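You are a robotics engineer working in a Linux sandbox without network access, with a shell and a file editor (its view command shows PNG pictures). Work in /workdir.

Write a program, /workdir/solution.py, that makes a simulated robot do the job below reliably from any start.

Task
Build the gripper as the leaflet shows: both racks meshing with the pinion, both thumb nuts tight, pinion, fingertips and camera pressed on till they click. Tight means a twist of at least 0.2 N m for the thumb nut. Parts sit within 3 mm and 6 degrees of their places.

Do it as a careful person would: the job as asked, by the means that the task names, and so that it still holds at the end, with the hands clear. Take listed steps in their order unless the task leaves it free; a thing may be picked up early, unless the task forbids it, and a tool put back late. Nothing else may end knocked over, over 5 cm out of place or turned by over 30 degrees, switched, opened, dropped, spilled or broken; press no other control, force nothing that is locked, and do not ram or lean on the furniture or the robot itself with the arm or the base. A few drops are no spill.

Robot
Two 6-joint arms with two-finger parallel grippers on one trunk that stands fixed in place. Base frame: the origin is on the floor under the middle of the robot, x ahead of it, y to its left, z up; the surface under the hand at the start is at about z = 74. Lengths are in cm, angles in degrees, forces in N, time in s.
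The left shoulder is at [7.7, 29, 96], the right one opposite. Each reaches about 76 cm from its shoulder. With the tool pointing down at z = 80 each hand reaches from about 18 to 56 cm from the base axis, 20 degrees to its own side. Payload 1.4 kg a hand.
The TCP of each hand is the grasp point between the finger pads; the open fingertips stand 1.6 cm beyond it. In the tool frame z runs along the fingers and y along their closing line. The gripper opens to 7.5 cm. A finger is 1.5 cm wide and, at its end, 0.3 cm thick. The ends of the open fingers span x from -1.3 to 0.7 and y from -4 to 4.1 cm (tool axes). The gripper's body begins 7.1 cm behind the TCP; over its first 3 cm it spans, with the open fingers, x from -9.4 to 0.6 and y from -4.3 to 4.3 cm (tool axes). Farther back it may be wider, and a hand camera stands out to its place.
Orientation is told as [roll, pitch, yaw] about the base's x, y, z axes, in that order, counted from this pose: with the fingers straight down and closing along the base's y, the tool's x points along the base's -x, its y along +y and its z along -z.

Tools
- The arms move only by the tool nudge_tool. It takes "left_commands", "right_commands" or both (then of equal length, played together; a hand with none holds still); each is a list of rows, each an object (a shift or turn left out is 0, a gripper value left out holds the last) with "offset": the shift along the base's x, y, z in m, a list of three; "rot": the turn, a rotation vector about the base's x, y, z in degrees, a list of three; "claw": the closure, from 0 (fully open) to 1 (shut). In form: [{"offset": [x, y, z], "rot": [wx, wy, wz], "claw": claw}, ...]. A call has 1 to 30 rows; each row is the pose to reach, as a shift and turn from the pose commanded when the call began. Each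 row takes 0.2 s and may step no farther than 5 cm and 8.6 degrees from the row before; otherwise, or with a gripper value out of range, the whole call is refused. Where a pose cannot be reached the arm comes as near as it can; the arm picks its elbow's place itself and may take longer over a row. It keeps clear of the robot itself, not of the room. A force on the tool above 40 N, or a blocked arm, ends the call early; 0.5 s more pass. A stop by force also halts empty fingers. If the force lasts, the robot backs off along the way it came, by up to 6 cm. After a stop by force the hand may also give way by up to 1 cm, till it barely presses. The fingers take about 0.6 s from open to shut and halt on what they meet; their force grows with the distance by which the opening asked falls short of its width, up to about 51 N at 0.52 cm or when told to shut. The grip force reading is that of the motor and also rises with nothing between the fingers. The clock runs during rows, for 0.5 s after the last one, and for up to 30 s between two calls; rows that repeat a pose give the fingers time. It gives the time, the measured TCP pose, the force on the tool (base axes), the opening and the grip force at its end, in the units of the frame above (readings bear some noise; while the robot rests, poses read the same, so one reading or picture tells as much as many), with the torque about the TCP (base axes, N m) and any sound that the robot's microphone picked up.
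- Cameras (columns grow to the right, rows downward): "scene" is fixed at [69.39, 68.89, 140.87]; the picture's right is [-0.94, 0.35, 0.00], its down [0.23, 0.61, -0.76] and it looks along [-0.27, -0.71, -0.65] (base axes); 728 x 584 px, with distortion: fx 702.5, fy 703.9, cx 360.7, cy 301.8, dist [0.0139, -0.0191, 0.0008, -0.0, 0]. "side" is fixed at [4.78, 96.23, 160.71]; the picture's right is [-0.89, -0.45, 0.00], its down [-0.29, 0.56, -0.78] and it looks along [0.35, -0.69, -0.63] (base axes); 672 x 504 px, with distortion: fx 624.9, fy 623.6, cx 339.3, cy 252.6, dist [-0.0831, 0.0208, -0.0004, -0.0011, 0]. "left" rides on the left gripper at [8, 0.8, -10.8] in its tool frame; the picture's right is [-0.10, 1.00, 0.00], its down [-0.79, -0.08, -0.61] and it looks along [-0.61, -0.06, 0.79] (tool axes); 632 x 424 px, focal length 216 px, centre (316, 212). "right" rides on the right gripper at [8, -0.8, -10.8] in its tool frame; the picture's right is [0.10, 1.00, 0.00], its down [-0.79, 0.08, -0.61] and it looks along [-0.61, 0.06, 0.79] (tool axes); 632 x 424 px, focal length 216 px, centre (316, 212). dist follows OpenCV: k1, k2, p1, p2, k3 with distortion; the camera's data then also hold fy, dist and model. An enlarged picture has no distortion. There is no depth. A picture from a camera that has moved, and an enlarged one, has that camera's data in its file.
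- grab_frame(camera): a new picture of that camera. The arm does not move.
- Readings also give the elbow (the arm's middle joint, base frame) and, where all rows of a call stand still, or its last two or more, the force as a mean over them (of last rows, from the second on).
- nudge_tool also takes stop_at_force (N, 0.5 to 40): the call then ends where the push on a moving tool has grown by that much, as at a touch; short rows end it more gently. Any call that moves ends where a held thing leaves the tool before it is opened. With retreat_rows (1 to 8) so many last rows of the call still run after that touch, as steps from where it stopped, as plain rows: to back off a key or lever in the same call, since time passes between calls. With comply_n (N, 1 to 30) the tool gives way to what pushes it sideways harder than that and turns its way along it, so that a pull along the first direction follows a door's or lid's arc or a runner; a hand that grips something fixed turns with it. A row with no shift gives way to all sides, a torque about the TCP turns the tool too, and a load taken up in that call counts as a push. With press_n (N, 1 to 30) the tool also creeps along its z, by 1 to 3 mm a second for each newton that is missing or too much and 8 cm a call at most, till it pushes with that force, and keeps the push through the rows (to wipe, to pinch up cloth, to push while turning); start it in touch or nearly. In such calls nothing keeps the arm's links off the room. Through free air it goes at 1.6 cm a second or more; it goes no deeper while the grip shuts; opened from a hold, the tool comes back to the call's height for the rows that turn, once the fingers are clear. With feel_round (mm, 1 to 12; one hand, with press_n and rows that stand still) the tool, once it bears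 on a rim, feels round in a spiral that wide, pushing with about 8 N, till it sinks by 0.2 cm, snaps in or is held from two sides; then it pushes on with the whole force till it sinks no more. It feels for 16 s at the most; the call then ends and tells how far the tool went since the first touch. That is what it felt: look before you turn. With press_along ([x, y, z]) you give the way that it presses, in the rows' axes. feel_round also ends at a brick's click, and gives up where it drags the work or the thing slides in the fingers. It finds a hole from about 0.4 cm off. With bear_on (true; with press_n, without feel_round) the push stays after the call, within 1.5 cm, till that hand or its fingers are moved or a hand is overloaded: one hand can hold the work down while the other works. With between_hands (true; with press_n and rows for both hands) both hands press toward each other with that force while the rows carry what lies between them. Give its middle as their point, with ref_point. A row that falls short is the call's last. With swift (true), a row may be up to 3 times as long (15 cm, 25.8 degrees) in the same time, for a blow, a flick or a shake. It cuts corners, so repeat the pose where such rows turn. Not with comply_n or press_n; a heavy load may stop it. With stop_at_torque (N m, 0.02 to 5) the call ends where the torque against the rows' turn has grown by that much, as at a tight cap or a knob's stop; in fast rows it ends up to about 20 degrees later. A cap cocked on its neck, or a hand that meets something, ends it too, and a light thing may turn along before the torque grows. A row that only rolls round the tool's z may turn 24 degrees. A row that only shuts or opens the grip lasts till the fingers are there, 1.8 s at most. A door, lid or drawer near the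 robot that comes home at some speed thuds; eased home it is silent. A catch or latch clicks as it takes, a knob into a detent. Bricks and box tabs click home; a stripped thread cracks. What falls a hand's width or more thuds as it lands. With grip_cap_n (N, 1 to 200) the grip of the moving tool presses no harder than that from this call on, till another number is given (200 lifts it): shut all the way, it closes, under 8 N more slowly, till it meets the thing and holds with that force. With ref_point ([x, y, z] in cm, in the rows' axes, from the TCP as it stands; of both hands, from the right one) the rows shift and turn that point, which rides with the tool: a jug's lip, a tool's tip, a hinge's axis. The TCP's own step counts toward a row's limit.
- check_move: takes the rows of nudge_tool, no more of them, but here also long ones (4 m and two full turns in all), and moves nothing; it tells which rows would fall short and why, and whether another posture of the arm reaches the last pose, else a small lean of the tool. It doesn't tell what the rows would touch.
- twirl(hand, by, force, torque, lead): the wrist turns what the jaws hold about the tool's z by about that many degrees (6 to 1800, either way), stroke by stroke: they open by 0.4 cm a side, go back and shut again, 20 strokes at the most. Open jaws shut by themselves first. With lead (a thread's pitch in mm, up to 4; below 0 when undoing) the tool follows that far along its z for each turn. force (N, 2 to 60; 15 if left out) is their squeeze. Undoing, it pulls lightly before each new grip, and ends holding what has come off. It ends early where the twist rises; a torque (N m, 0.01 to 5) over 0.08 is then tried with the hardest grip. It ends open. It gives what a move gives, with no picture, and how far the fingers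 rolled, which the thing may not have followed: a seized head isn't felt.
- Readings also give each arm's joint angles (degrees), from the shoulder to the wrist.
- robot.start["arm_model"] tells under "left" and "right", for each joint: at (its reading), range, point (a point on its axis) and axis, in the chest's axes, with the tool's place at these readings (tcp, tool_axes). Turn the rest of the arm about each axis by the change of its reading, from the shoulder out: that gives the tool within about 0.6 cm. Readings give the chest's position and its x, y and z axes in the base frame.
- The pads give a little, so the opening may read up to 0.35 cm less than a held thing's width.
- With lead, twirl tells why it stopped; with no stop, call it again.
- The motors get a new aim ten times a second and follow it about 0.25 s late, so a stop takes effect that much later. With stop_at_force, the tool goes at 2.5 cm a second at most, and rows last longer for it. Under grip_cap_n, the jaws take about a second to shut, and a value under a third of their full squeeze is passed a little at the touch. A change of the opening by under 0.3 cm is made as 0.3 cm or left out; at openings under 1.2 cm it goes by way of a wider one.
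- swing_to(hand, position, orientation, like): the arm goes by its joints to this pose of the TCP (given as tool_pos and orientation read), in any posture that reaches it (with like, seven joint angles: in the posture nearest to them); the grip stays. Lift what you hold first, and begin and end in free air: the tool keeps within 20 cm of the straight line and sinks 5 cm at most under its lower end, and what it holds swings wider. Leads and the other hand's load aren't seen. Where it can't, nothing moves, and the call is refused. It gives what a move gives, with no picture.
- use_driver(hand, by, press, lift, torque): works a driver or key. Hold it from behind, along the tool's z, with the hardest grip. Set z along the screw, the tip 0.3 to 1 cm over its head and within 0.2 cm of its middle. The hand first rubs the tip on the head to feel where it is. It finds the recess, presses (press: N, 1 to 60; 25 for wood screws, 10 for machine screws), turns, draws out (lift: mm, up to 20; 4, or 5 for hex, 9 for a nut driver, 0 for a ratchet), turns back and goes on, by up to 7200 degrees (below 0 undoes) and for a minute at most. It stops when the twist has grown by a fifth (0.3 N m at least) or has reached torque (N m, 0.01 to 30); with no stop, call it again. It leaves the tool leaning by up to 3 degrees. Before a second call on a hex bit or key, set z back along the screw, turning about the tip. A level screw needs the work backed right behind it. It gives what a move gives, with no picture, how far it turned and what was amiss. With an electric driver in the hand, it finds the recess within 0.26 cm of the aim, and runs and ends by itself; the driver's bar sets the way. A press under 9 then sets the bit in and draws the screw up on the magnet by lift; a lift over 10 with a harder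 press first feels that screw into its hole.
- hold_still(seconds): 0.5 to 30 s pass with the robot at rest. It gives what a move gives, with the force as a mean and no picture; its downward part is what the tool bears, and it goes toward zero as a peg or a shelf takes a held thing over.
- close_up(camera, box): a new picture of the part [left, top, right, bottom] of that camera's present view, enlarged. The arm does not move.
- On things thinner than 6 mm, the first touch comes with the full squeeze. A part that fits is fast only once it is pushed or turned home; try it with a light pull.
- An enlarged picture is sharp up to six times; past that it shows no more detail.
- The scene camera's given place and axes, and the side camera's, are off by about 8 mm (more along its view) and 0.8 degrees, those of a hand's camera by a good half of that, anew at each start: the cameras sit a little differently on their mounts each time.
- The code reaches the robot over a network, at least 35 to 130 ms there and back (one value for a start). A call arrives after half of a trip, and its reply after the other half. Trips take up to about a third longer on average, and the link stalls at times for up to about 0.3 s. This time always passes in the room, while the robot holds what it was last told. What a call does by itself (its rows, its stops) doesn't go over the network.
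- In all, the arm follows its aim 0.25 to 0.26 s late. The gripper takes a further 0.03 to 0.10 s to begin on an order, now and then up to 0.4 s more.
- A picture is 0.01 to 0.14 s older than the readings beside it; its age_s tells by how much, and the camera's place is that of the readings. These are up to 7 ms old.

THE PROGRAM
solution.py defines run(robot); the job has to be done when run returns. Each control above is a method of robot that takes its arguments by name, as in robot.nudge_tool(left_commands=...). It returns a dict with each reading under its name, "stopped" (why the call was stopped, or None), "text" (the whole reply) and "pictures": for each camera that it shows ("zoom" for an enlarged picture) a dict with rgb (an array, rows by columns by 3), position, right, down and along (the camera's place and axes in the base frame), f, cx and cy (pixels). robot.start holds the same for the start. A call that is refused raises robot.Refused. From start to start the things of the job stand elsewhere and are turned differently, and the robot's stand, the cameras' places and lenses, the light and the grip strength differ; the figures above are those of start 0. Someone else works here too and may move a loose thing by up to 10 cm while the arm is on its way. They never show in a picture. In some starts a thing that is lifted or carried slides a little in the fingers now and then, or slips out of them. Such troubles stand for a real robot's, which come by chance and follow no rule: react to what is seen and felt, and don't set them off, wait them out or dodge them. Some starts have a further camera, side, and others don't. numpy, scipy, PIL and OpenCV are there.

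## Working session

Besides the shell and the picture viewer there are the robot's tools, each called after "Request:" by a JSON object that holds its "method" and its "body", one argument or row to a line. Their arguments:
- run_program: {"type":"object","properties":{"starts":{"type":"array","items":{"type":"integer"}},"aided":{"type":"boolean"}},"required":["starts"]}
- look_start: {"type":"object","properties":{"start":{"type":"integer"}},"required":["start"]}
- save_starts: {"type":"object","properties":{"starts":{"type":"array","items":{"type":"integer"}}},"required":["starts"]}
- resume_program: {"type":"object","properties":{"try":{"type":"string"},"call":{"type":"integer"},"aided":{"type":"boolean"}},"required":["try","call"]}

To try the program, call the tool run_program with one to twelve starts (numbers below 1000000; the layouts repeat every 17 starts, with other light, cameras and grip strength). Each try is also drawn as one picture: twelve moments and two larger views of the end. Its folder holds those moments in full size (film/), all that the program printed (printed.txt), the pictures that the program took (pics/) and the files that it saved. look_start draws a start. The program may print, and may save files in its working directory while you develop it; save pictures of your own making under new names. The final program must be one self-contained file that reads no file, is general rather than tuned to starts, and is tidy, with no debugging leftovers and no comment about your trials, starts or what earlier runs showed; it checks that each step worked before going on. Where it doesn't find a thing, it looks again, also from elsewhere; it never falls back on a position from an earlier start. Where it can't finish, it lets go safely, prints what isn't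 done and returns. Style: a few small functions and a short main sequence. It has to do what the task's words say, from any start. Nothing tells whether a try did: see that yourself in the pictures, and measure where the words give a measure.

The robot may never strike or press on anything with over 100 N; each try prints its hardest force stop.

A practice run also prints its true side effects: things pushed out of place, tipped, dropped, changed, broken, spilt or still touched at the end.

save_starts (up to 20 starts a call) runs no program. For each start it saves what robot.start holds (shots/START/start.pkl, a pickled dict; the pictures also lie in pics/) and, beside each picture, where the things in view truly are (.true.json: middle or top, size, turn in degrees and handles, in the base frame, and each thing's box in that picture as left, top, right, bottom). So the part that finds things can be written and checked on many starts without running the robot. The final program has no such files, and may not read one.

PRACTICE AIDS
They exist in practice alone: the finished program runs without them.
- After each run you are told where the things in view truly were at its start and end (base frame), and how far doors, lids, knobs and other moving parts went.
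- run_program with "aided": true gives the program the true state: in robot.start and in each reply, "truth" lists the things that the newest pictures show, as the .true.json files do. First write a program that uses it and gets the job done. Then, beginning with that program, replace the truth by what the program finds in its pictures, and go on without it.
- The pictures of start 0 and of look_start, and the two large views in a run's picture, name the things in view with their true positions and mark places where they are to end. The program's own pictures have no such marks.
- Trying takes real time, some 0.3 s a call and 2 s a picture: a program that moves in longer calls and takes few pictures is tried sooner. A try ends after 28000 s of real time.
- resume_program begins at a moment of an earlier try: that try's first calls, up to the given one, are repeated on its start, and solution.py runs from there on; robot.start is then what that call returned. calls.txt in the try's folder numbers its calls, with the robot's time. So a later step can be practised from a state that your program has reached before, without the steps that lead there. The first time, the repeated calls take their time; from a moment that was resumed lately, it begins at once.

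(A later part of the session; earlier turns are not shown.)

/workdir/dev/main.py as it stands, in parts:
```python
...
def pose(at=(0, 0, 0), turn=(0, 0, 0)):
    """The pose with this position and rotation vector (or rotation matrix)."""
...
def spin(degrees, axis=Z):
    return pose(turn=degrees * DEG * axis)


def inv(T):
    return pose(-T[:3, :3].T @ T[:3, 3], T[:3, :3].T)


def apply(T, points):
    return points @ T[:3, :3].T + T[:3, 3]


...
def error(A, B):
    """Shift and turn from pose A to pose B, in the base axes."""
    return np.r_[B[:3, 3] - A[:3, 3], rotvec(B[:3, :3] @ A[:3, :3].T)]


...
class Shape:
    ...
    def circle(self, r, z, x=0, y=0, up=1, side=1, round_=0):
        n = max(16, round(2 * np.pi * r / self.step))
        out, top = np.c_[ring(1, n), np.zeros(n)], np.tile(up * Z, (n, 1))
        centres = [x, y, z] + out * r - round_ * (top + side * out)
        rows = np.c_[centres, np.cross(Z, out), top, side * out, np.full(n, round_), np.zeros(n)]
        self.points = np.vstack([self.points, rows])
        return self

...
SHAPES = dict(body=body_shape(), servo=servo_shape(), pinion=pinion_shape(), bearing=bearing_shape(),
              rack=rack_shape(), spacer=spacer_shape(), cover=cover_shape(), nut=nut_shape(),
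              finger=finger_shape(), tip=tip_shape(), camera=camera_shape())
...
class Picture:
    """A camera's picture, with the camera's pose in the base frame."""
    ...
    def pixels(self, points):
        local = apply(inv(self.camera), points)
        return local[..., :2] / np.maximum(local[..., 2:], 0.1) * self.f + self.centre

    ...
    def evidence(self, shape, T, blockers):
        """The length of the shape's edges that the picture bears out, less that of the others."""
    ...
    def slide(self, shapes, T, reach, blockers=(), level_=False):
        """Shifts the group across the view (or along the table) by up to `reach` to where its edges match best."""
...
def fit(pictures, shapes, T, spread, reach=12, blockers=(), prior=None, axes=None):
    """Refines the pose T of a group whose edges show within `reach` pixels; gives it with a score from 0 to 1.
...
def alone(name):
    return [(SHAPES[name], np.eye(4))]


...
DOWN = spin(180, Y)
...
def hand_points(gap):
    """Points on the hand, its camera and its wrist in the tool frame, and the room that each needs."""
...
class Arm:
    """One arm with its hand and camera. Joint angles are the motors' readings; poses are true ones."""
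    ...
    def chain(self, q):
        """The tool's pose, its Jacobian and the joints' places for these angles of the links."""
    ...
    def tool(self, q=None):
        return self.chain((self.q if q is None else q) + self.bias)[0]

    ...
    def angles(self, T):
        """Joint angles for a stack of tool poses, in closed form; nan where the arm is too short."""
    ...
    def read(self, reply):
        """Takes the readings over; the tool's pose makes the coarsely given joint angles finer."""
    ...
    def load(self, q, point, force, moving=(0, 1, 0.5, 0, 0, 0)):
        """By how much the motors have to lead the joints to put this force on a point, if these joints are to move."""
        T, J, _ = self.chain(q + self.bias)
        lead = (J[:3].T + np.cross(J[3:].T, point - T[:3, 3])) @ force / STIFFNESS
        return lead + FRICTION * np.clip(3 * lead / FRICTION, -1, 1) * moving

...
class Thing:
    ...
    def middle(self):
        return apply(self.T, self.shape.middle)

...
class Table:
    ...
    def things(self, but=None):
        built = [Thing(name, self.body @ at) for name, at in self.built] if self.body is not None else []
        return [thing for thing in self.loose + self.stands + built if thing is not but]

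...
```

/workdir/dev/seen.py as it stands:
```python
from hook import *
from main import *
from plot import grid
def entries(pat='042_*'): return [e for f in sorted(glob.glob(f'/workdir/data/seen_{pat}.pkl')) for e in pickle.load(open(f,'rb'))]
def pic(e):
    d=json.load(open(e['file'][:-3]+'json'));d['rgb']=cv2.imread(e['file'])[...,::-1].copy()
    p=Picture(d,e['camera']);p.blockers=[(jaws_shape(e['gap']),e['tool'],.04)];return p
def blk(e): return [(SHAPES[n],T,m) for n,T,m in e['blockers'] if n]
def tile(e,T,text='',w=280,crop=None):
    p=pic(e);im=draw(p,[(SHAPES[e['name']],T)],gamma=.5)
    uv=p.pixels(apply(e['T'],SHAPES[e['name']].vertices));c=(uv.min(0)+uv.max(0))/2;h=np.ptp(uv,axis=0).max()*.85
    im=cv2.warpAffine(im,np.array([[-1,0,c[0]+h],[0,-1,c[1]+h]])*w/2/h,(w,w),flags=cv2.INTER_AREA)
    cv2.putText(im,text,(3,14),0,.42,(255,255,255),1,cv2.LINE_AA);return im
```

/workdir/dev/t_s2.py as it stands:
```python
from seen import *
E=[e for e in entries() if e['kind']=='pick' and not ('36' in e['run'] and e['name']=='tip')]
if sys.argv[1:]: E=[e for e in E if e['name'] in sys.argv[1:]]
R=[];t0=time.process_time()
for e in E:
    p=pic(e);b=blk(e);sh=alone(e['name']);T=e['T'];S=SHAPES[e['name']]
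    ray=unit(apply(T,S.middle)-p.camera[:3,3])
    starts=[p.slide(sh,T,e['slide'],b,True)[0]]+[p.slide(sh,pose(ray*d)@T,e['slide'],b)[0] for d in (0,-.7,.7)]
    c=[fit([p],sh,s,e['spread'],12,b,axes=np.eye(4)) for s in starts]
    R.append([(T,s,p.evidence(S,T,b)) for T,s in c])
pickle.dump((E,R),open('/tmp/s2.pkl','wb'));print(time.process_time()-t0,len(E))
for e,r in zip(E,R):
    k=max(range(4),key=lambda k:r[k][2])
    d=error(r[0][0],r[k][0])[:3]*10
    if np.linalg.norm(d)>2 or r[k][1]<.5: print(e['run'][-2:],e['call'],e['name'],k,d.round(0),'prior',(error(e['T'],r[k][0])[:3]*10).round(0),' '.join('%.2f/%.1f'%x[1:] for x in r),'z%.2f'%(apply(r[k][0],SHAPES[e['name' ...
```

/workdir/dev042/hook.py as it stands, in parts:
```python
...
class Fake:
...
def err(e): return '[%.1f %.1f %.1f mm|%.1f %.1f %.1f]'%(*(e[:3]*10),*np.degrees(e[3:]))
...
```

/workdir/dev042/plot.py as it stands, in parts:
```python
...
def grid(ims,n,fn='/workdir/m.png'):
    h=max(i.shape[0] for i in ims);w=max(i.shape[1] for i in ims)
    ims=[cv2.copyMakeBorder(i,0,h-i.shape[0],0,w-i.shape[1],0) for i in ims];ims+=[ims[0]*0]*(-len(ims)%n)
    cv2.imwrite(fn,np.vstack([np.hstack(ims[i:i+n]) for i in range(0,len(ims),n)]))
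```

```bash
cd /workdir && python3 - <<'E'
import re
B=re.split(r'(?m)^#(?=\d+ )',open('/workdir/runs/042_start41/replies.txt').read())
for b in B[1:]:
    n=int(b.split()[0])
    if 1331<=n<=1341: print(' '.join(l.replace('left_','') for l in b.split('\n') if not re.match('right|chest|left joints|left_grip',l))[:520])
E
sed -n '1333,1340p' runs/042_start41/calls.txt | cut -c1-900; cd dev; cat > t_c.py <<'E'
from hook import *
from main import *
n,tb,_=pickle.load(open(glob.glob('/workdir/runs/042_start41/14begin*')[0],'rb'));a=tb.arms[0];print(np.degrees(a.bias))
for t in tb.things(): print(t.name,t.middle.round(1),end='; ')
E
python3 t_c.py
```

```text
1331 nudge_tool {} rows=30 t: 1813.0 tool_pos: [20.73, 53.79, 98.23] orientation: [-0.8, -10.5, 63.9] wrist_force: [1.2, 0.1, -0.1] torque: [0.0, 0.05, 0.04] finger_gap: 4.12 joint angles: [-59.0, 1.5, 0.0, 101.7, 66.3, 90.1, 4.8] elbow: [7.41, 32.3, 122.4] 
1332 nudge_tool {} rows=9 t: 1815.4 tool_pos: [20.73, 53.79, 98.23] orientation: [-0.8, -10.5, 63.9] wrist_force: [0.5, 0.6, -0.2] torque: [0.06, 0.02, 0.03] finger_gap: 4.12 joint angles: [-59.0, 1.5, 0.0, 101.7, 66.3, 90.1, 4.8] elbow: [7.41, 32.3, 122.4] 
1333 nudge_tool {} rows=30 t: 1822.4 tool_pos: [42.15, 8.95, 90.27] orientation: [-6.4, -45.4, -27.3] wrist_force: [1.0, 0.2, 3.3] torque: [0.07, 0.09, 0.07] finger_gap: 4.12 joint angles: [27.8, 7.9, 0.0, 124.1, 2.6, 84.0, 0.3] elbow: [11.01, 27.41, 122.2] 
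1334 nudge_tool {} rows=17 t: 1826.4 tool_pos: [31.79, -5.41, 79.24] orientation: [-5.7, -50.4, -53.5] wrist_force: [-0.5, -0.4, -1.0] torque: [0.07, 0.04, 0.05] finger_gap: 4.12 joint angles: [51.3, 28.6, 0.0, 132.6, -31.4, 82.6, -1.4] elbow: [15.1, 18.59, 119.19] 
1335 close_up {'camera': 'left', 'box': [235, 92, 385, 192]} rows=0 4.21 times; it has an f, cx and cy of its own 
1336 nudge_tool {} rows=6 t: 1828.3 tool_pos: [31.87, -5.63, 77.07] orientation: [-5.9, -49.4, -53.9] wrist_force: [-0.7, -0.6, 0.1] torque: [0.06, 0.03, 0.03] finger_gap: 4.12 joint angles: [51.2, 33.3, 0.0, 131.3, -33.8, 82.1, -1.7] elbow: [16.28, 17.11, 118.11] 
1337 close_up {'camera': 'left', 'box': [264, 141, 370, 211]} rows=0 5.96 times; it has an f, cx and cy of its own 
1338 nudge_tool {} rows=5 t: 1829.9 tool_pos: [31.73, -5.55, 76.04] orientation: [-5.7, -49.1, -54.8] wrist_force: [-0.6, 0.1, 0.7] torque: [0.03, -0.01, -0.01] finger_gap: 4.12 joint angles: [51.2, 35.4, 0.0, 131.4, -35.6, 81.5, -2.4] elbow: [16.81, 16.48, 117.52] stops so far: 1, the hardest at 40 N stopped in row 5 (left hand): the force on the tool passed its limit at 40 N (the readings are from after the stop); the commanded pose is now the measured one 
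1339 swing_to {'hand': 'left', 'position': [31.73, -5.55, 76.04], 'orientation': [-5.700000000000008, -49.10000000000002, -54.800000000000004], 'like': [51.148127541107165, 35.35227468398714, 0.0, 131.38254417711613, -35.590504067539825, 81.52696326552292, -2.409284496395556]} rows=0 t: 1830.7 tool_pos: [31.71, -5.56, 76.05] orientation: [-5.7, -49.1, -54.9] wrist_force: [0.4, 0.3, 0.9] torque: [-0.03, -0.01, 0.0] finger_gap: 4.12 joint angles: [51.2, 35.3, 0.0, 131.4, -35.6, 81.5, -2.4] elbow: [16.81, 16.48, 117.5
1340 nudge_tool {} rows=1 t: 1831.7 tool_pos: [31.71, -5.56, 76.05] orientation: [-5.7, -49.1, -54.9] wrist_force: [-0.8, 0.5, 0.8] torque: [0.01, 0.02, -0.03] finger_gap: 4.12 joint angles: [51.2, 35.3, 0.0, 131.4, -35.6, 81.5, -2.4] elbow: [16.81, 16.48, 117.52] stops so far: 1, the hardest at 40 N 
1341 nudge_tool {} rows=7 t: 1833.7 tool_pos: [31.86, -5.62, 80.09] orientation: [-5.6, -51.0, -54.9] wrist_force: [0.9, -1.0, -0.5] torque: [0.02, -0.04, 0.0] finger_gap: 4.12 joint angles: [51.0, 27.2, 0.0, 132.3, -30.2, 81.4, -2.5] elbow: [14.9, 18.99, 119.52] stops so far: 1, the hardest at 40 N 
1333 1822.4 s nudge_tool
1334 1826.4 s nudge_tool
1335 1826.4 s close_up
1336 1828.3 s nudge_tool
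1337 1828.4 s close_up
1338 1829.9 s nudge_tool
1339 1830.7 s swing_to
1340 1831.7 s nudge_tool
[-0.69  0.11  0.38 -0.04  0.43 -4.38]
tip [ 40.1 -11.4  74.8]; camera [45.8 33.  74.8]; stand [36.2  7.4 74.7]; stand [26.8 32.5 74.6]; body [37.2 19.2 77.5]; servo [36.1 18.3 76.4]; pinion [37.1 18.3 79. ]; bearing [37.1 18.3 79.5]; rack [36.8 20.  78.9]; rack [37.4 16.5 78.9]; spacer [32.  18.6 78.2]; spacer [42.4 18.  78.1]; cover [37.2 18.3 79.6]; nut [32.  18.6 80.7]; nut [42.4 18.  80.6]; finger [34.9 19.4 83. ]; finger [39.3 17.3 82.9]; tip [34.8 18.5 85.2]; 
```

```bash
cd /workdir/dev && cat > t_c2.py <<'E'
from hook import *
from main import *
import re
out=[]
for f in sorted(glob.glob('/workdir/runs/04[0-2]_*/replies.txt')+glob.glob('/workdir/runs/03[7-9]_*/replies.txt')):
    last={}
    for b in re.split(r'(?m)^#(?=\d+ )',open(f).read())[1:]:
        if 'left_tool_pos' not in b: continue
        r={l.split(': ')[0]:l.split(': ')[1] for l in b.split('\n') if ': ' in l}
        for s in('left','right'):
            p,o,F,g=(json.loads(r[s+k]) for k in('_tool_pos','_orientation','_wrist_force','_finger_gap'))
            T=pose(p,Rotation.from_euler('xyz',o,degrees=True).as_matrix())@DOWN;c=apply(T,np.array([8,0,-10.8]))
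            stop='passed its limit' in b and s+' hand' in b
            if c[2]<79 and (stop or last.get(s,0)-g>.8) or stop: out.append((round(c[2],2),f.split('/')[-2],b.split()[0],s[0],p,o,F,'STOP' if stop else ''))
            last[s]=g
print(len(out))
for o in sorted(out)[:22]+[o for o in out if o[-1]]: print(*o)
E
python3 t_c2.py
```

```text
84
76.0 037_start28 1580 l [38.2, 28.18, 75.62] [5.8, -51.7, 25.7] [-1.1, -0.3, 2.4] 
76.1 037_start28 1721 r [40.09, -11.15, 75.73] [4.3, -51.8, 82.0] [2.9, 0.0, -0.2] 
76.14 042_start48 1806 l [41.26, 35.22, 75.83] [3.8, -52.1, 86.3] [-1.8, 1.0, 0.4] 
76.18 037_start31 1915 l [41.75, 35.34, 75.92] [3.8, -52.3, 86.6] [-0.4, 0.3, -0.1] 
76.18 042_start50 2101 r [47.35, -25.66, 75.63] [3.0, -51.1, 87.2] [0.1, -0.3, -0.3] 
76.23 037_start27 1535 l [24.18, -1.3, 74.81] [-10.4, -46.9, -67.5] [1.8, -3.4, 0.2] 
76.24 037_start32 1375 r [37.64, -22.83, 75.62] [-5.3, -50.7, 95.8] [-1.6, 2.2, 2.0] 
76.24 042_start47 1229 r [46.18, -20.84, 75.34] [2.9, -49.6, -63.0] [-0.6, -0.7, -0.6] 
76.26 042_start44 1303 l [24.32, -1.72, 74.88] [-10.0, -47.1, -68.1] [-1.1, 1.5, -0.8] 
76.36 042_start41 1468 l [50.83, 10.08, 75.65] [-5.4, -50.3, 66.0] [-0.3, 0.1, 0.3] 
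76.36 042_start51 1370 r [46.62, -31.94, 76.45] [-3.6, -53.8, 30.3] [0.0, 0.4, -0.4] 
76.37 037_start32 1467 r [42.97, -19.44, 75.78] [-5.6, -50.8, 96.5] [-0.5, -0.3, 1.3] 
76.39 042_start47 1342 l [30.26, 29.61, 75.65] [2.0, -50.3, 59.0] [1.6, -2.1, 0.1] 
76.42 039_start34 1818 r [46.53, -31.95, 76.37] [-3.0, -53.2, 29.5] [-0.6, -0.1, -0.5] 
76.43 037_start25 1813 l [50.54, 19.97, 75.33] [-4.2, -48.7, -84.5] [6.4, 1.0, 0.3] 
76.44 037_start26 1609 l [33.4, 30.53, 75.35] [-2.7, -48.8, -84.0] [0.7, 0.9, 0.7] 
76.45 037_start25 1600 l [47.98, -14.14, 75.48] [-2.4, -49.3, -84.6] [4.6, -3.6, -0.2] 
76.46 042_start48 1723 r [42.35, -17.57, 75.89] [2.2, -51.0, -30.9] [0.0, -0.2, -0.6] 
76.47 042_start49 1342 r [38.34, -22.69, 75.7] [-4.6, -50.1, 95.2] [0.1, -1.1, 0.5] 
76.48 037_start31 1645 r [41.98, -16.54, 75.64] [1.1, -49.9, 37.8] [2.5, -0.4, 3.4] 
76.48 042_start37 1486 r [54.67, -21.6, 75.74] [-1.7, -50.3, 38.4] [0.0, 0.1, 0.1] 
76.5 037_start28 1659 r [44.44, -27.46, 75.31] [1.5, -48.4, -78.7] [-0.1, -1.2, -0.8] 
92.64 037_start25 646 l [42.16, 8.12, 81.82] [-2.0, 0.2, -129.1] [-0.1, -0.5, 1.4] STOP
92.62 037_start25 923 l [34.36, 6.12, 81.85] [-0.8, -0.2, -137.4] [-0.3, 0.7, 2.9] STOP
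92.77 037_start26 736 l [30.04, 13.72, 81.94] [0.0, 0.2, -127.6] [-0.1, 0.2, 2.3] STOP
92.69 037_start26 1172 l [40.23, 7.98, 81.95] [0.9, -0.4, -131.3] [1.2, -0.4, 2.5] STOP
76.81 037_start26 1580 l [32.7, -0.6, 75.98] [-2.2, -49.9, -57.2] [-0.6, 0.1, 0.3] STOP
91.42 037_start26 1987 l [43.98, 28.02, 78.78] [4.3, 56.2, 93.5] [0.2, 0.2, 0.5] STOP
93.03 037_start27 1193 r [31.36, -7.76, 82.16] [3.2, 0.6, -64.5] [-0.5, -1.3, 3.7] STOP
93.07 037_start27 1233 r [31.04, -7.67, 82.14] [3.3, 1.1, -64.7] [-1.3, -1.3, 3.0] STOP
92.98 037_start28 911 l [37.65, 5.44, 82.02] [-1.1, 1.2, -122.6] [0.0, 1.0, 2.4] STOP
93.97 037_start28 1743 r [36.66, 1.03, 83.16] [-0.1, 0.1, -21.2] [0.1, -0.3, 0.4] STOP
86.05 037_start29 558 l [61.21, 37.81, 78.23] [0.0, -17.9, 15.9] [3.2, 0.0, -0.5] STOP
92.62 037_start30 1230 r [35.95, -16.09, 81.82] [-0.8, 0.0, -79.7] [-0.4, 0.1, 2.6] STOP
92.56 037_start30 1280 r [36.56, -15.66, 81.79] [-0.5, -0.2, -76.3] [1.3, -0.8, 2.4] STOP
92.71 037_start30 1329 r [39.23, -12.63, 81.84] [-0.6, 0.5, -72.3] [-1.8, -0.1, -0.2] STOP
92.9 037_start31 819 l [32.07, 6.35, 81.97] [-2.3, 1.0, -149.2] [-0.8, 0.3, 2.3] STOP
92.91 037_start31 914 l [32.39, 6.98, 81.94] [-2.1, 1.3, -151.0] [0.0, -0.7, 1.8] STOP
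92.55 037_start31 1167 r [36.88, -2.07, 81.89] [0.5, -1.0, -60.1] [1.2, 0.6, -0.7] STOP
92.82 037_start32 645 r [33.3, 1.34, 81.99] [2.6, 0.3, -51.0] [-0.4, -0.3, 1.1] STOP
92.61 037_start32 1025 r [31.64, -9.85, 81.93] [1.8, -0.8, -57.9] [-0.7, 0.1, 3.0] STOP
77.03 042_start41 1338 l [31.73, -5.55, 76.04] [-5.7, -49.1, -54.8] [-0.6, 0.1, 0.7] STOP
```

```bash
cd /workdir/dev && cat > t_c3.py <<'E'
from hook import *
from main import *
from plot import grid
ims=[]
for s,P,o in((7,[31.73,-5.55,76.04],[-5.7,-49.1,-54.8]),(9,[32.7,-.6,75.98],[-2.2,-49.9,-57.2])):
    st=Fake(s).start;T=pose(P,Rotation.from_euler('xyz',o,degrees=True).as_matrix())@DOWN
    a=Arm(Fake(s),'left');q=a.angles(T);print(np.degrees(q).round(),a.chain(q)[2].round(1).tolist())
    for c in('scene','left'):
        p=Picture(st['pictures'][c]);im=p.rgb[...,::-1].copy();k=3 if c=='scene' else 1.6
        im=cv2.resize(im,None,fx=k,fy=k,interpolation=cv2.INTER_CUBIC);pts=apply(T,hand_points(4.1)[0]);pts=pts[pts[:,2]<78]
        for uv in p.pixels(pts)*k: cv2.circle(im,tuple(uv.astype(int).tolist()),2,(255,0,255),-1)
        u,v=(p.pixels(np.array([26,3,75.]))*k).astype(int);im=cv2.getRectSubPix(im,(600,420),(float(u),float(v)));ims.append(im)
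grid(ims,2)
E
python3 t_c3.py
```

```text
[ 51.  35. 131. -36.  82.  -2.] [[6.0, 30.0, 91.9], [7.3, 28.4, 96.0], [16.8, 16.5, 117.5], [24.0, 7.6, 95.1], [29.2, 1.2, 93.2], [28.8, 0.9, 87.9]]
[ 45.  32. 140. -41.  79.  -8.] [[6.0, 30.0, 91.9], [7.4, 28.6, 96.0], [17.3, 18.6, 118.3], [23.9, 12.0, 94.9], [29.7, 6.2, 93.0], [29.2, 5.7, 87.8]]
```

View /workdir/m.png

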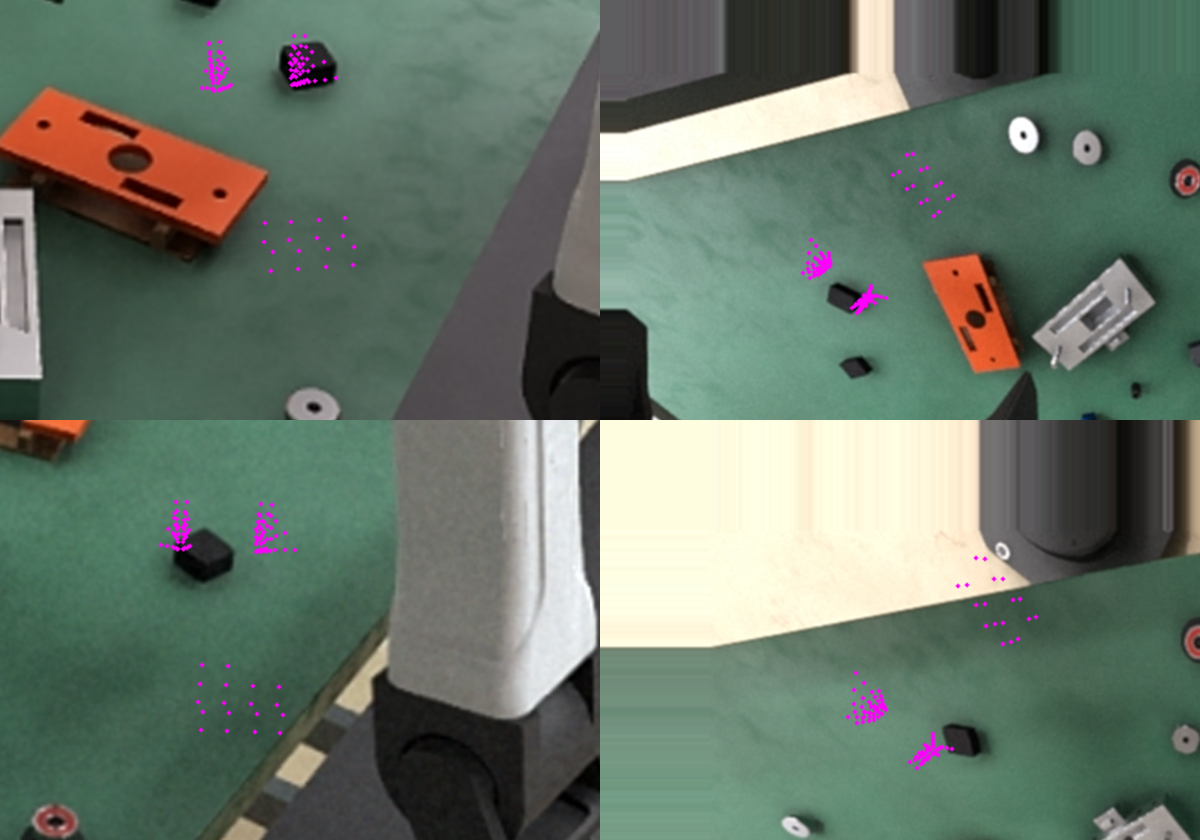

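```bash
cd /workdir/dev && cat > t_c4.py <<'E'
from hook import *
from main import *
import re
out=[]
for f in sorted(glob.glob('/workdir/runs/04[0-2]_*/replies.txt')+glob.glob('/workdir/runs/03[6-9]_*/replies.txt')):
    last={};pz={}
    for b in re.split(r'(?m)^#(?=\d+ )',open(f).read())[1:]:
        if 'left_tool_pos' not in b: continue
        r={l.split(': ')[0]:l.split(': ')[1] for l in b.split('\n') if ': ' in l}
        for s in('left','right'):
            p,o,F,g,q=(json.loads(r[s+k]) for k in('_tool_pos','_orientation','_wrist_force','_finger_gap','_joint angles'))
            T=pose(p,Rotation.from_euler('xyz',o,degrees=True).as_matrix())@DOWN;c=apply(T,np.array([8,0,-10.8]))
            stop='passed its limit' in b and s+' hand' in b
            if c[2]<79 and (stop or last.get(s,0)-g>.8): out.append((q[4],round(c[2],2),f.split('/')[-2],b.split()[0],s[0],p,o,q,'STOP' if stop else ''))
            last[s]=g
print(len(out))
for o in sorted(out)[:14]: print(*o)
E
python3 t_c4.py; grep -n -B7 'passed its limit' ../runs/037_start26/log.txt | grep -A8 'lean 50' | cut -c1-140
```

```text
76
-52.7 76.76 042_start41 1256 r [30.35, -8.17, 75.55] [0.4, -48.3, 42.8] [41.2, 26.1, 0.0, 158.3, -52.7, 88.4, -1.0] 
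-47.2 76.75 036_start18 932 r [30.38, -2.45, 76.11] [5.7, -50.6, 54.5] [42.9, 28.8, 0.0, 149.2, -47.2, 75.4, -7.6] STOP
-46.3 76.5 042_start35 1284 r [38.95, -6.3, 76.23] [5.7, -52.2, 36.8] [32.2, 32.5, 0.0, 142.0, -46.3, 80.6, -2.9] 
-45.3 76.85 036_start18 864 r [38.56, -6.67, 76.42] [5.6, -51.5, 37.1] [32.0, 31.3, 0.0, 142.8, -45.3, 80.5, -3.2] 
-42.0 76.48 037_start31 1645 r [41.98, -16.54, 75.64] [1.1, -49.9, 37.8] [14.2, 31.1, 0.0, 143.7, -42.0, 71.0, -15.9] 
-41.2 76.52 042_start48 1626 r [42.61, -16.09, 75.75] [0.2, -50.2, 39.2] [14.7, 31.6, 0.0, 142.2, -41.2, 71.2, -16.3] 
-40.9 76.81 037_start26 1580 l [32.7, -0.6, 75.98] [-2.2, -49.9, -57.2] [45.1, 32.2, 0.0, 139.8, -40.9, 78.6, -7.9] STOP
-40.2 76.23 037_start27 1535 l [24.18, -1.3, 74.81] [-10.4, -46.9, -67.5] [51.3, 30.8, 0.0, 145.8, -40.2, 68.1, -11.9] 
-39.8 76.26 042_start44 1303 l [24.32, -1.72, 74.88] [-10.0, -47.1, -68.1] [51.6, 31.1, 0.0, 144.9, -39.8, 68.2, -12.0] 
-38.6 76.36 042_start51 1370 r [46.62, -31.94, 76.45] [-3.6, -53.8, 30.3] [-11.9, 33.0, 0.0, 138.3, -38.6, 60.4, -27.2] 
-37.8 76.0 037_start28 1580 l [38.2, 28.18, 75.62] [5.8, -51.7, 25.7] [18.2, 27.0, 0.0, 152.2, -37.8, 127.9, 33.0] 
-37.6 76.42 039_start34 1818 r [46.53, -31.95, 76.37] [-3.0, -53.2, 29.5] [-11.8, 32.9, 0.0, 138.0, -37.6, 60.8, -27.0] 
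-35.6 77.03 042_start41 1338 l [31.73, -5.55, 76.04] [-5.7, -49.1, -54.8] [51.2, 35.4, 0.0, 131.4, -35.6, 81.5, -2.4] STOP
-24.8 77.43 042_start46 146 l [35.37, 2.59, 77.28] [2.4, -52.8, -85.1] [31.3, 31.1, 0.0, 133.8, -24.8, 51.9, -38.3] 
911-== tip left 2 w 2.28 at [34. -2. 75.] lean 50 -40
912-pick 0.76 [2.3 -0.6 0.9 -0.2 0.2 -0.2]
913-pick 0.66 [-0.1 0.4 -0.2 -0.1 0.1 -0.1]
914:#1580 stopped: stopped in row 5 (left hand): the force on the tool passed its limit at 40 N (the readings are from after the stop); the 
915:TROUBLE the left arm was stopped: stopped in row 5 (left hand): the force on the tool passed its limit at 40 N (the readings are from af
--
1163-held 1 0.45 0.87 [1.7 -2.3 3.4 0.7 -27.9 -2.0] gap -0.09
1164-line_up 5 beside 0.38 tilt 29.16 gap 0.11
1165-body 0.69 [-2.1 0.3 1.0 0.3 0.2 -0.1]
```

```bash
cd /workdir/dev && python3 t_s2.py >/dev/null; cat > t_s3.py <<'E'
from seen import *
E,R=pickle.load(open('/tmp/s2.pkl','rb'))
sel=[]
for n in SHAPES:
    v=[];sw=0
    for e,r in zip(E,R):
        if e['name']!=n: continue
        k=max(range(4),key=lambda k:r[k][2]*(1.15 if k==0 else 1));v.append(r[k][2]/SHAPES[n].radius);sw+=k>0
        if k and np.linalg.norm(error(r[0][0],r[k][0])[:3])>.15 or v[-1]<1.3: sel.append((e,r,k))
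    if v: print(n,len(v),sw,np.sort(v)[:6].round(2),np.median(v).round(2))
grid([tile(e,r[k][0],'%s %d k%d %.2f ev%.1f/%.1f'%(e['run'][-2:],e['call'],k,r[k][1],r[k][2],r[0][2]),240) for e,r,k in sel[:28]],7)
E
python3 t_s3.py
```

```text
servo 42 2 [1.35 2.24 2.27 2.29 2.49 2.56] 3.13
pinion 26 0 [3.09 3.22 3.25 3.27 3.28 3.32] 3.66
bearing 28 0 [4.59 5.   5.17 5.46 5.59 5.69] 6.31
rack 66 1 [1.87 2.15 2.25 2.26 2.31 2.35] 2.87
spacer 59 2 [-0.74  1.08  1.33  1.41  1.64  1.88] 2.49
cover 25 3 [-0.37  3.12  3.82  3.83  4.11  4.11] 4.67
nut 56 2 [-0.2   1.39  2.55  2.75  2.87  3.09] 3.82
finger 66 2 [1.77 2.06 2.13 2.16 2.2  2.21] 3.18
tip 125 12 [-0.94  0.75  0.85  1.63  1.71  1.72] 2.35
camera 53 8 [0.86 1.05 1.34 1.35 1.48 1.54] 2.06
```

View /workdir/m.png

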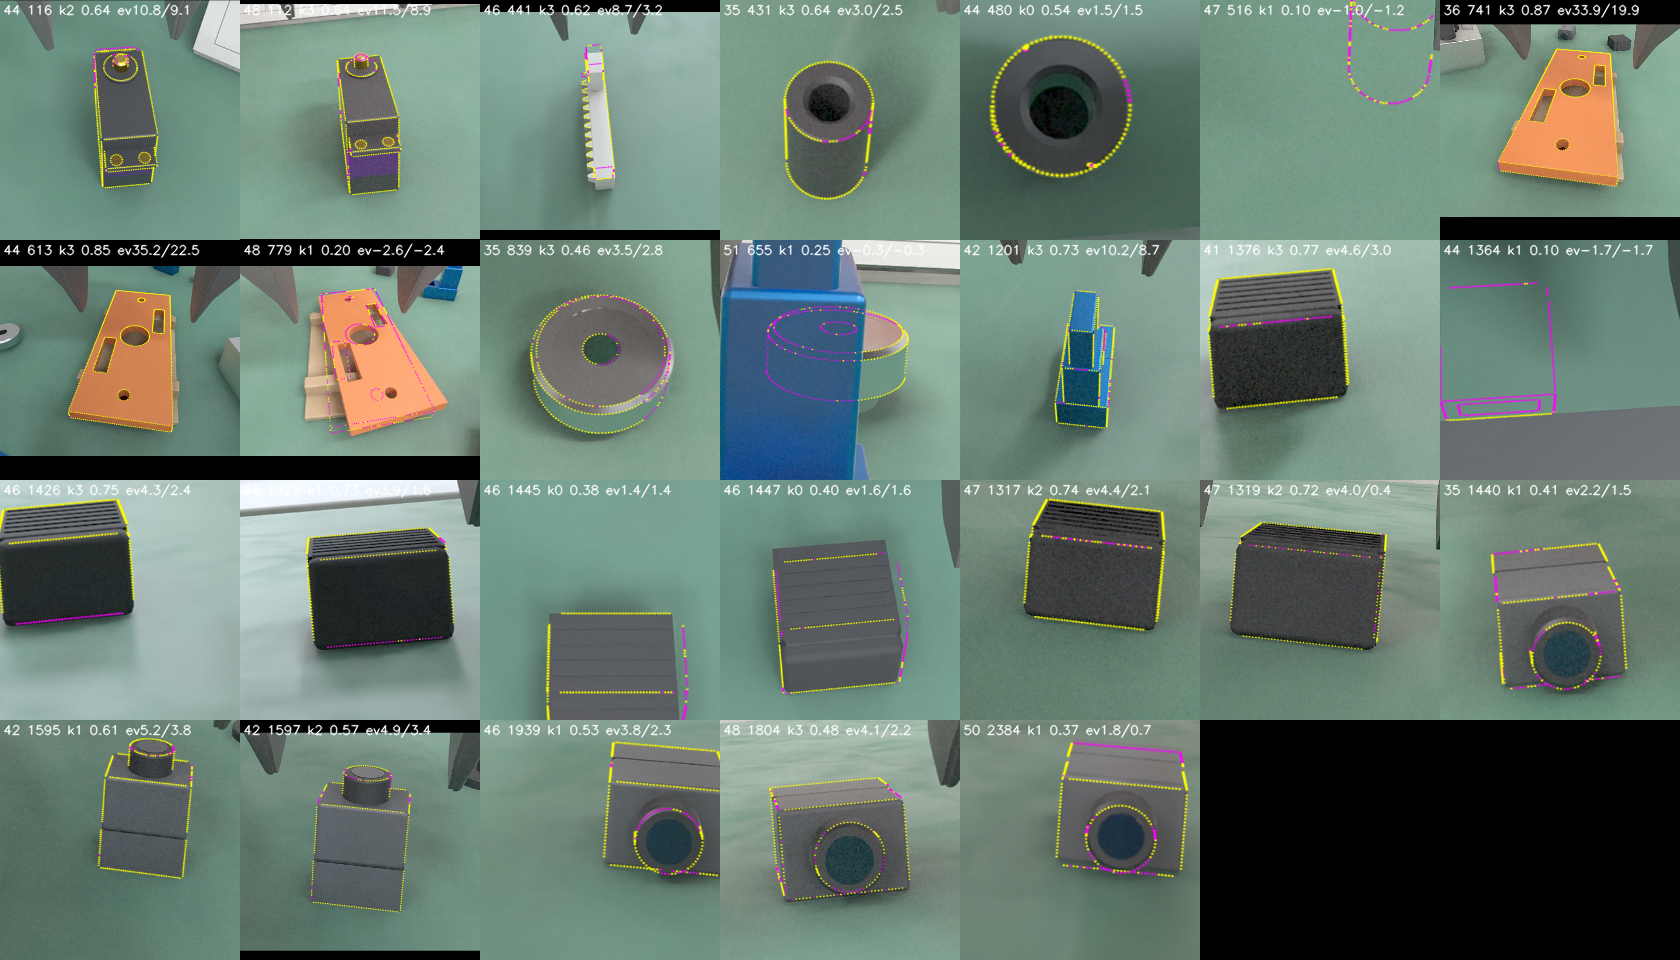

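```bash
cd /workdir/dev && cat > t_s4.py <<'E'
from seen import *
E=[e for e in entries() if e['kind']=='hold' and e['first']<.5 and not e['others']]
sel=[]
for e in E:
    p=pic(e);b=blk(e);sh=alone(e['name']);tool=e['tool'];H=inv(tool)@e['T'];S=SHAPES[e['name']]
    def f(s,sp): T,sc=fit([p],sh,s,sp,12,b,axes=tool);return T,sc,p.evidence(S,T,b)
    a=f(e['T'],[.15]*3+[.03]*3)
    c=[f(p.slide(sh,tool@pose(Z)@spin(t,Y)@pose(-Z)@H,1.3,b)[0],[.3,.15,.3,.03,.1,.03]) for t in (0,-8,8,-16,16,-28,28)]
    old=max(c,key=lambda x:x[1]);new=max(c,key=lambda x:x[2])
    d=lambda x:'%.2f/%.1f %s'%(x[1],x[2],err(error(H,inv(tool)@x[0])))
    print(e['run'][-2:],e['call'],e['name'],'%.2f/%.1f'%a[1:],'| old',d(old),'| new',d(new) if new is not old else '=')
    w=new if new[2]>1.15*a[2] else a;sel.append(tile(e,w[0],'%s %d %s %.2f'%(e['run'][-2:],e['call'],'slid' if w is new else 'kept',w[1]),240))
grid(sel[:28],7)
E
python3 t_s4.py
```

```text
37 149 servo 0.47/3.9 | old 0.56/6.0 [-2.0 0.0 -0.7 mm|-0.1 -1.0 -0.0] | new =
41 1386 tip 0.31/0.4 | old 0.67/3.0 [0.2 -0.5 -4.0 mm|-0.4 -1.3 -0.2] | new =
41 1470 camera 0.42/1.9 | old 0.63/4.1 [0.6 -0.2 -1.5 mm|0.6 1.9 0.8] | new =
42 1264 tip 0.45/3.4 | old 0.61/1.6 [-1.4 0.6 8.9 mm|-0.0 -27.3 0.3] | new 0.45/3.4 [-0.2 -0.0 -1.0 mm|2.5 -0.1 1.8]
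42 1295 tip 0.49/3.7 | old 0.63/1.7 [-1.2 0.8 9.9 mm|-0.1 -27.8 -0.6] | new 0.47/3.7 [0.1 0.1 -0.2 mm|1.0 0.0 0.5]
42 1456 tip 0.50/2.2 | old 0.63/2.6 [-2.0 0.4 2.3 mm|-0.5 2.7 0.3] | new 0.63/2.6 [-2.0 0.4 2.3 mm|-0.5 2.7 0.3]
44 1395 tip 0.48/3.3 | old 0.48/3.3 [0.0 -0.0 -0.1 mm|0.1 0.1 0.0] | new =
46 986 nut 0.21/-0.5 | old 0.71/5.6 [-2.1 0.0 0.8 mm|-0.3 0.8 0.1] | new =
46 1440 tip 0.48/1.8 | old 0.69/3.9 [3.0 -0.2 -8.1 mm|0.2 -3.8 0.1] | new =
46 1452 tip 0.46/1.6 | old 0.65/2.6 [-5.9 -0.3 9.5 mm|-0.3 -7.3 0.3] | new =
46 1707 tip 0.45/1.5 | old 0.60/2.4 [-4.1 -1.0 6.6 mm|0.2 -5.9 0.1] | new =
46 1766 tip 0.48/2.4 | old 0.68/3.0 [-3.1 -0.3 5.6 mm|-0.4 4.4 -0.6] | new =
46 1827 tip 0.44/1.3 | old 0.66/2.9 [-1.6 -0.1 -0.4 mm|-0.0 -4.2 0.0] | new =
47 1213 tip 0.46/3.3 | old 0.69/1.9 [-1.1 0.7 9.9 mm|0.1 -29.1 0.1] | new 0.46/3.3 [0.4 -0.2 -0.3 mm|2.0 0.2 1.3]
47 1250 tip 0.34/0.7 | old 0.64/2.5 [-3.4 0.9 3.6 mm|-0.8 6.3 0.7] | new 0.57/2.9 [-0.0 1.0 -3.3 mm|-0.0 -2.7 1.1]
48 1645 tip 0.49/2.1 | old 0.71/3.2 [-1.0 0.4 2.9 mm|-0.1 7.8 0.1] | new =
48 1725 tip 0.42/1.2 | old 0.72/3.3 [0.9 0.8 -2.2 mm|0.5 2.8 -0.4] | new =
48 1810 camera 0.50/2.8 | old 0.54/3.4 [0.1 0.2 -0.2 mm|0.2 0.0 0.2] | new =
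49 1235 finger 0.36/3.1 | old 0.72/12.1 [2.4 -0.6 13.8 mm|0.6 -3.2 -0.6] | new =
49 1330 tip 0.46/3.5 | old 0.65/1.4 [-0.6 0.5 8.9 mm|-0.1 -27.7 -0.1] | new 0.46/3.5 [0.6 -0.3 -0.8 mm|2.2 0.1 1.1]
49 1416 tip 0.47/3.8 | old 0.61/1.5 [-0.9 0.6 9.0 mm|-0.0 -27.2 0.1] | new 0.47/3.8 [0.3 -0.2 -0.8 mm|2.1 -0.0 1.3]
49 1433 tip 0.50/2.0 | old 0.66/2.9 [1.9 0.6 -4.4 mm|0.1 0.7 -0.1] | new =
50 2220 tip 0.22/-0.2 | old 0.64/2.7 [-1.6 0.5 -0.6 mm|-1.6 -0.2 2.6] | new =
50 2433 camera 0.48/2.4 | old 0.50/2.6 [2.5 -0.7 -2.4 mm|0.0 2.4 -0.0] | new =
51 663 nut 0.32/0.6 | old 0.30/0.6 [-4.0 0.7 -7.5 mm|1.1 29.0 -1.6] | new =
51 940 nut 0.30/0.2 | old 0.67/5.7 [-1.9 0.1 0.3 mm|-0.0 -0.4 -0.0] | new =
51 1297 tip 0.49/2.5 | old 0.65/2.1 [2.7 0.6 -0.5 mm|-0.1 7.6 0.1] | new 0.60/2.6 [0.9 0.6 -2.4 mm|-0.2 1.3 0.1]
```

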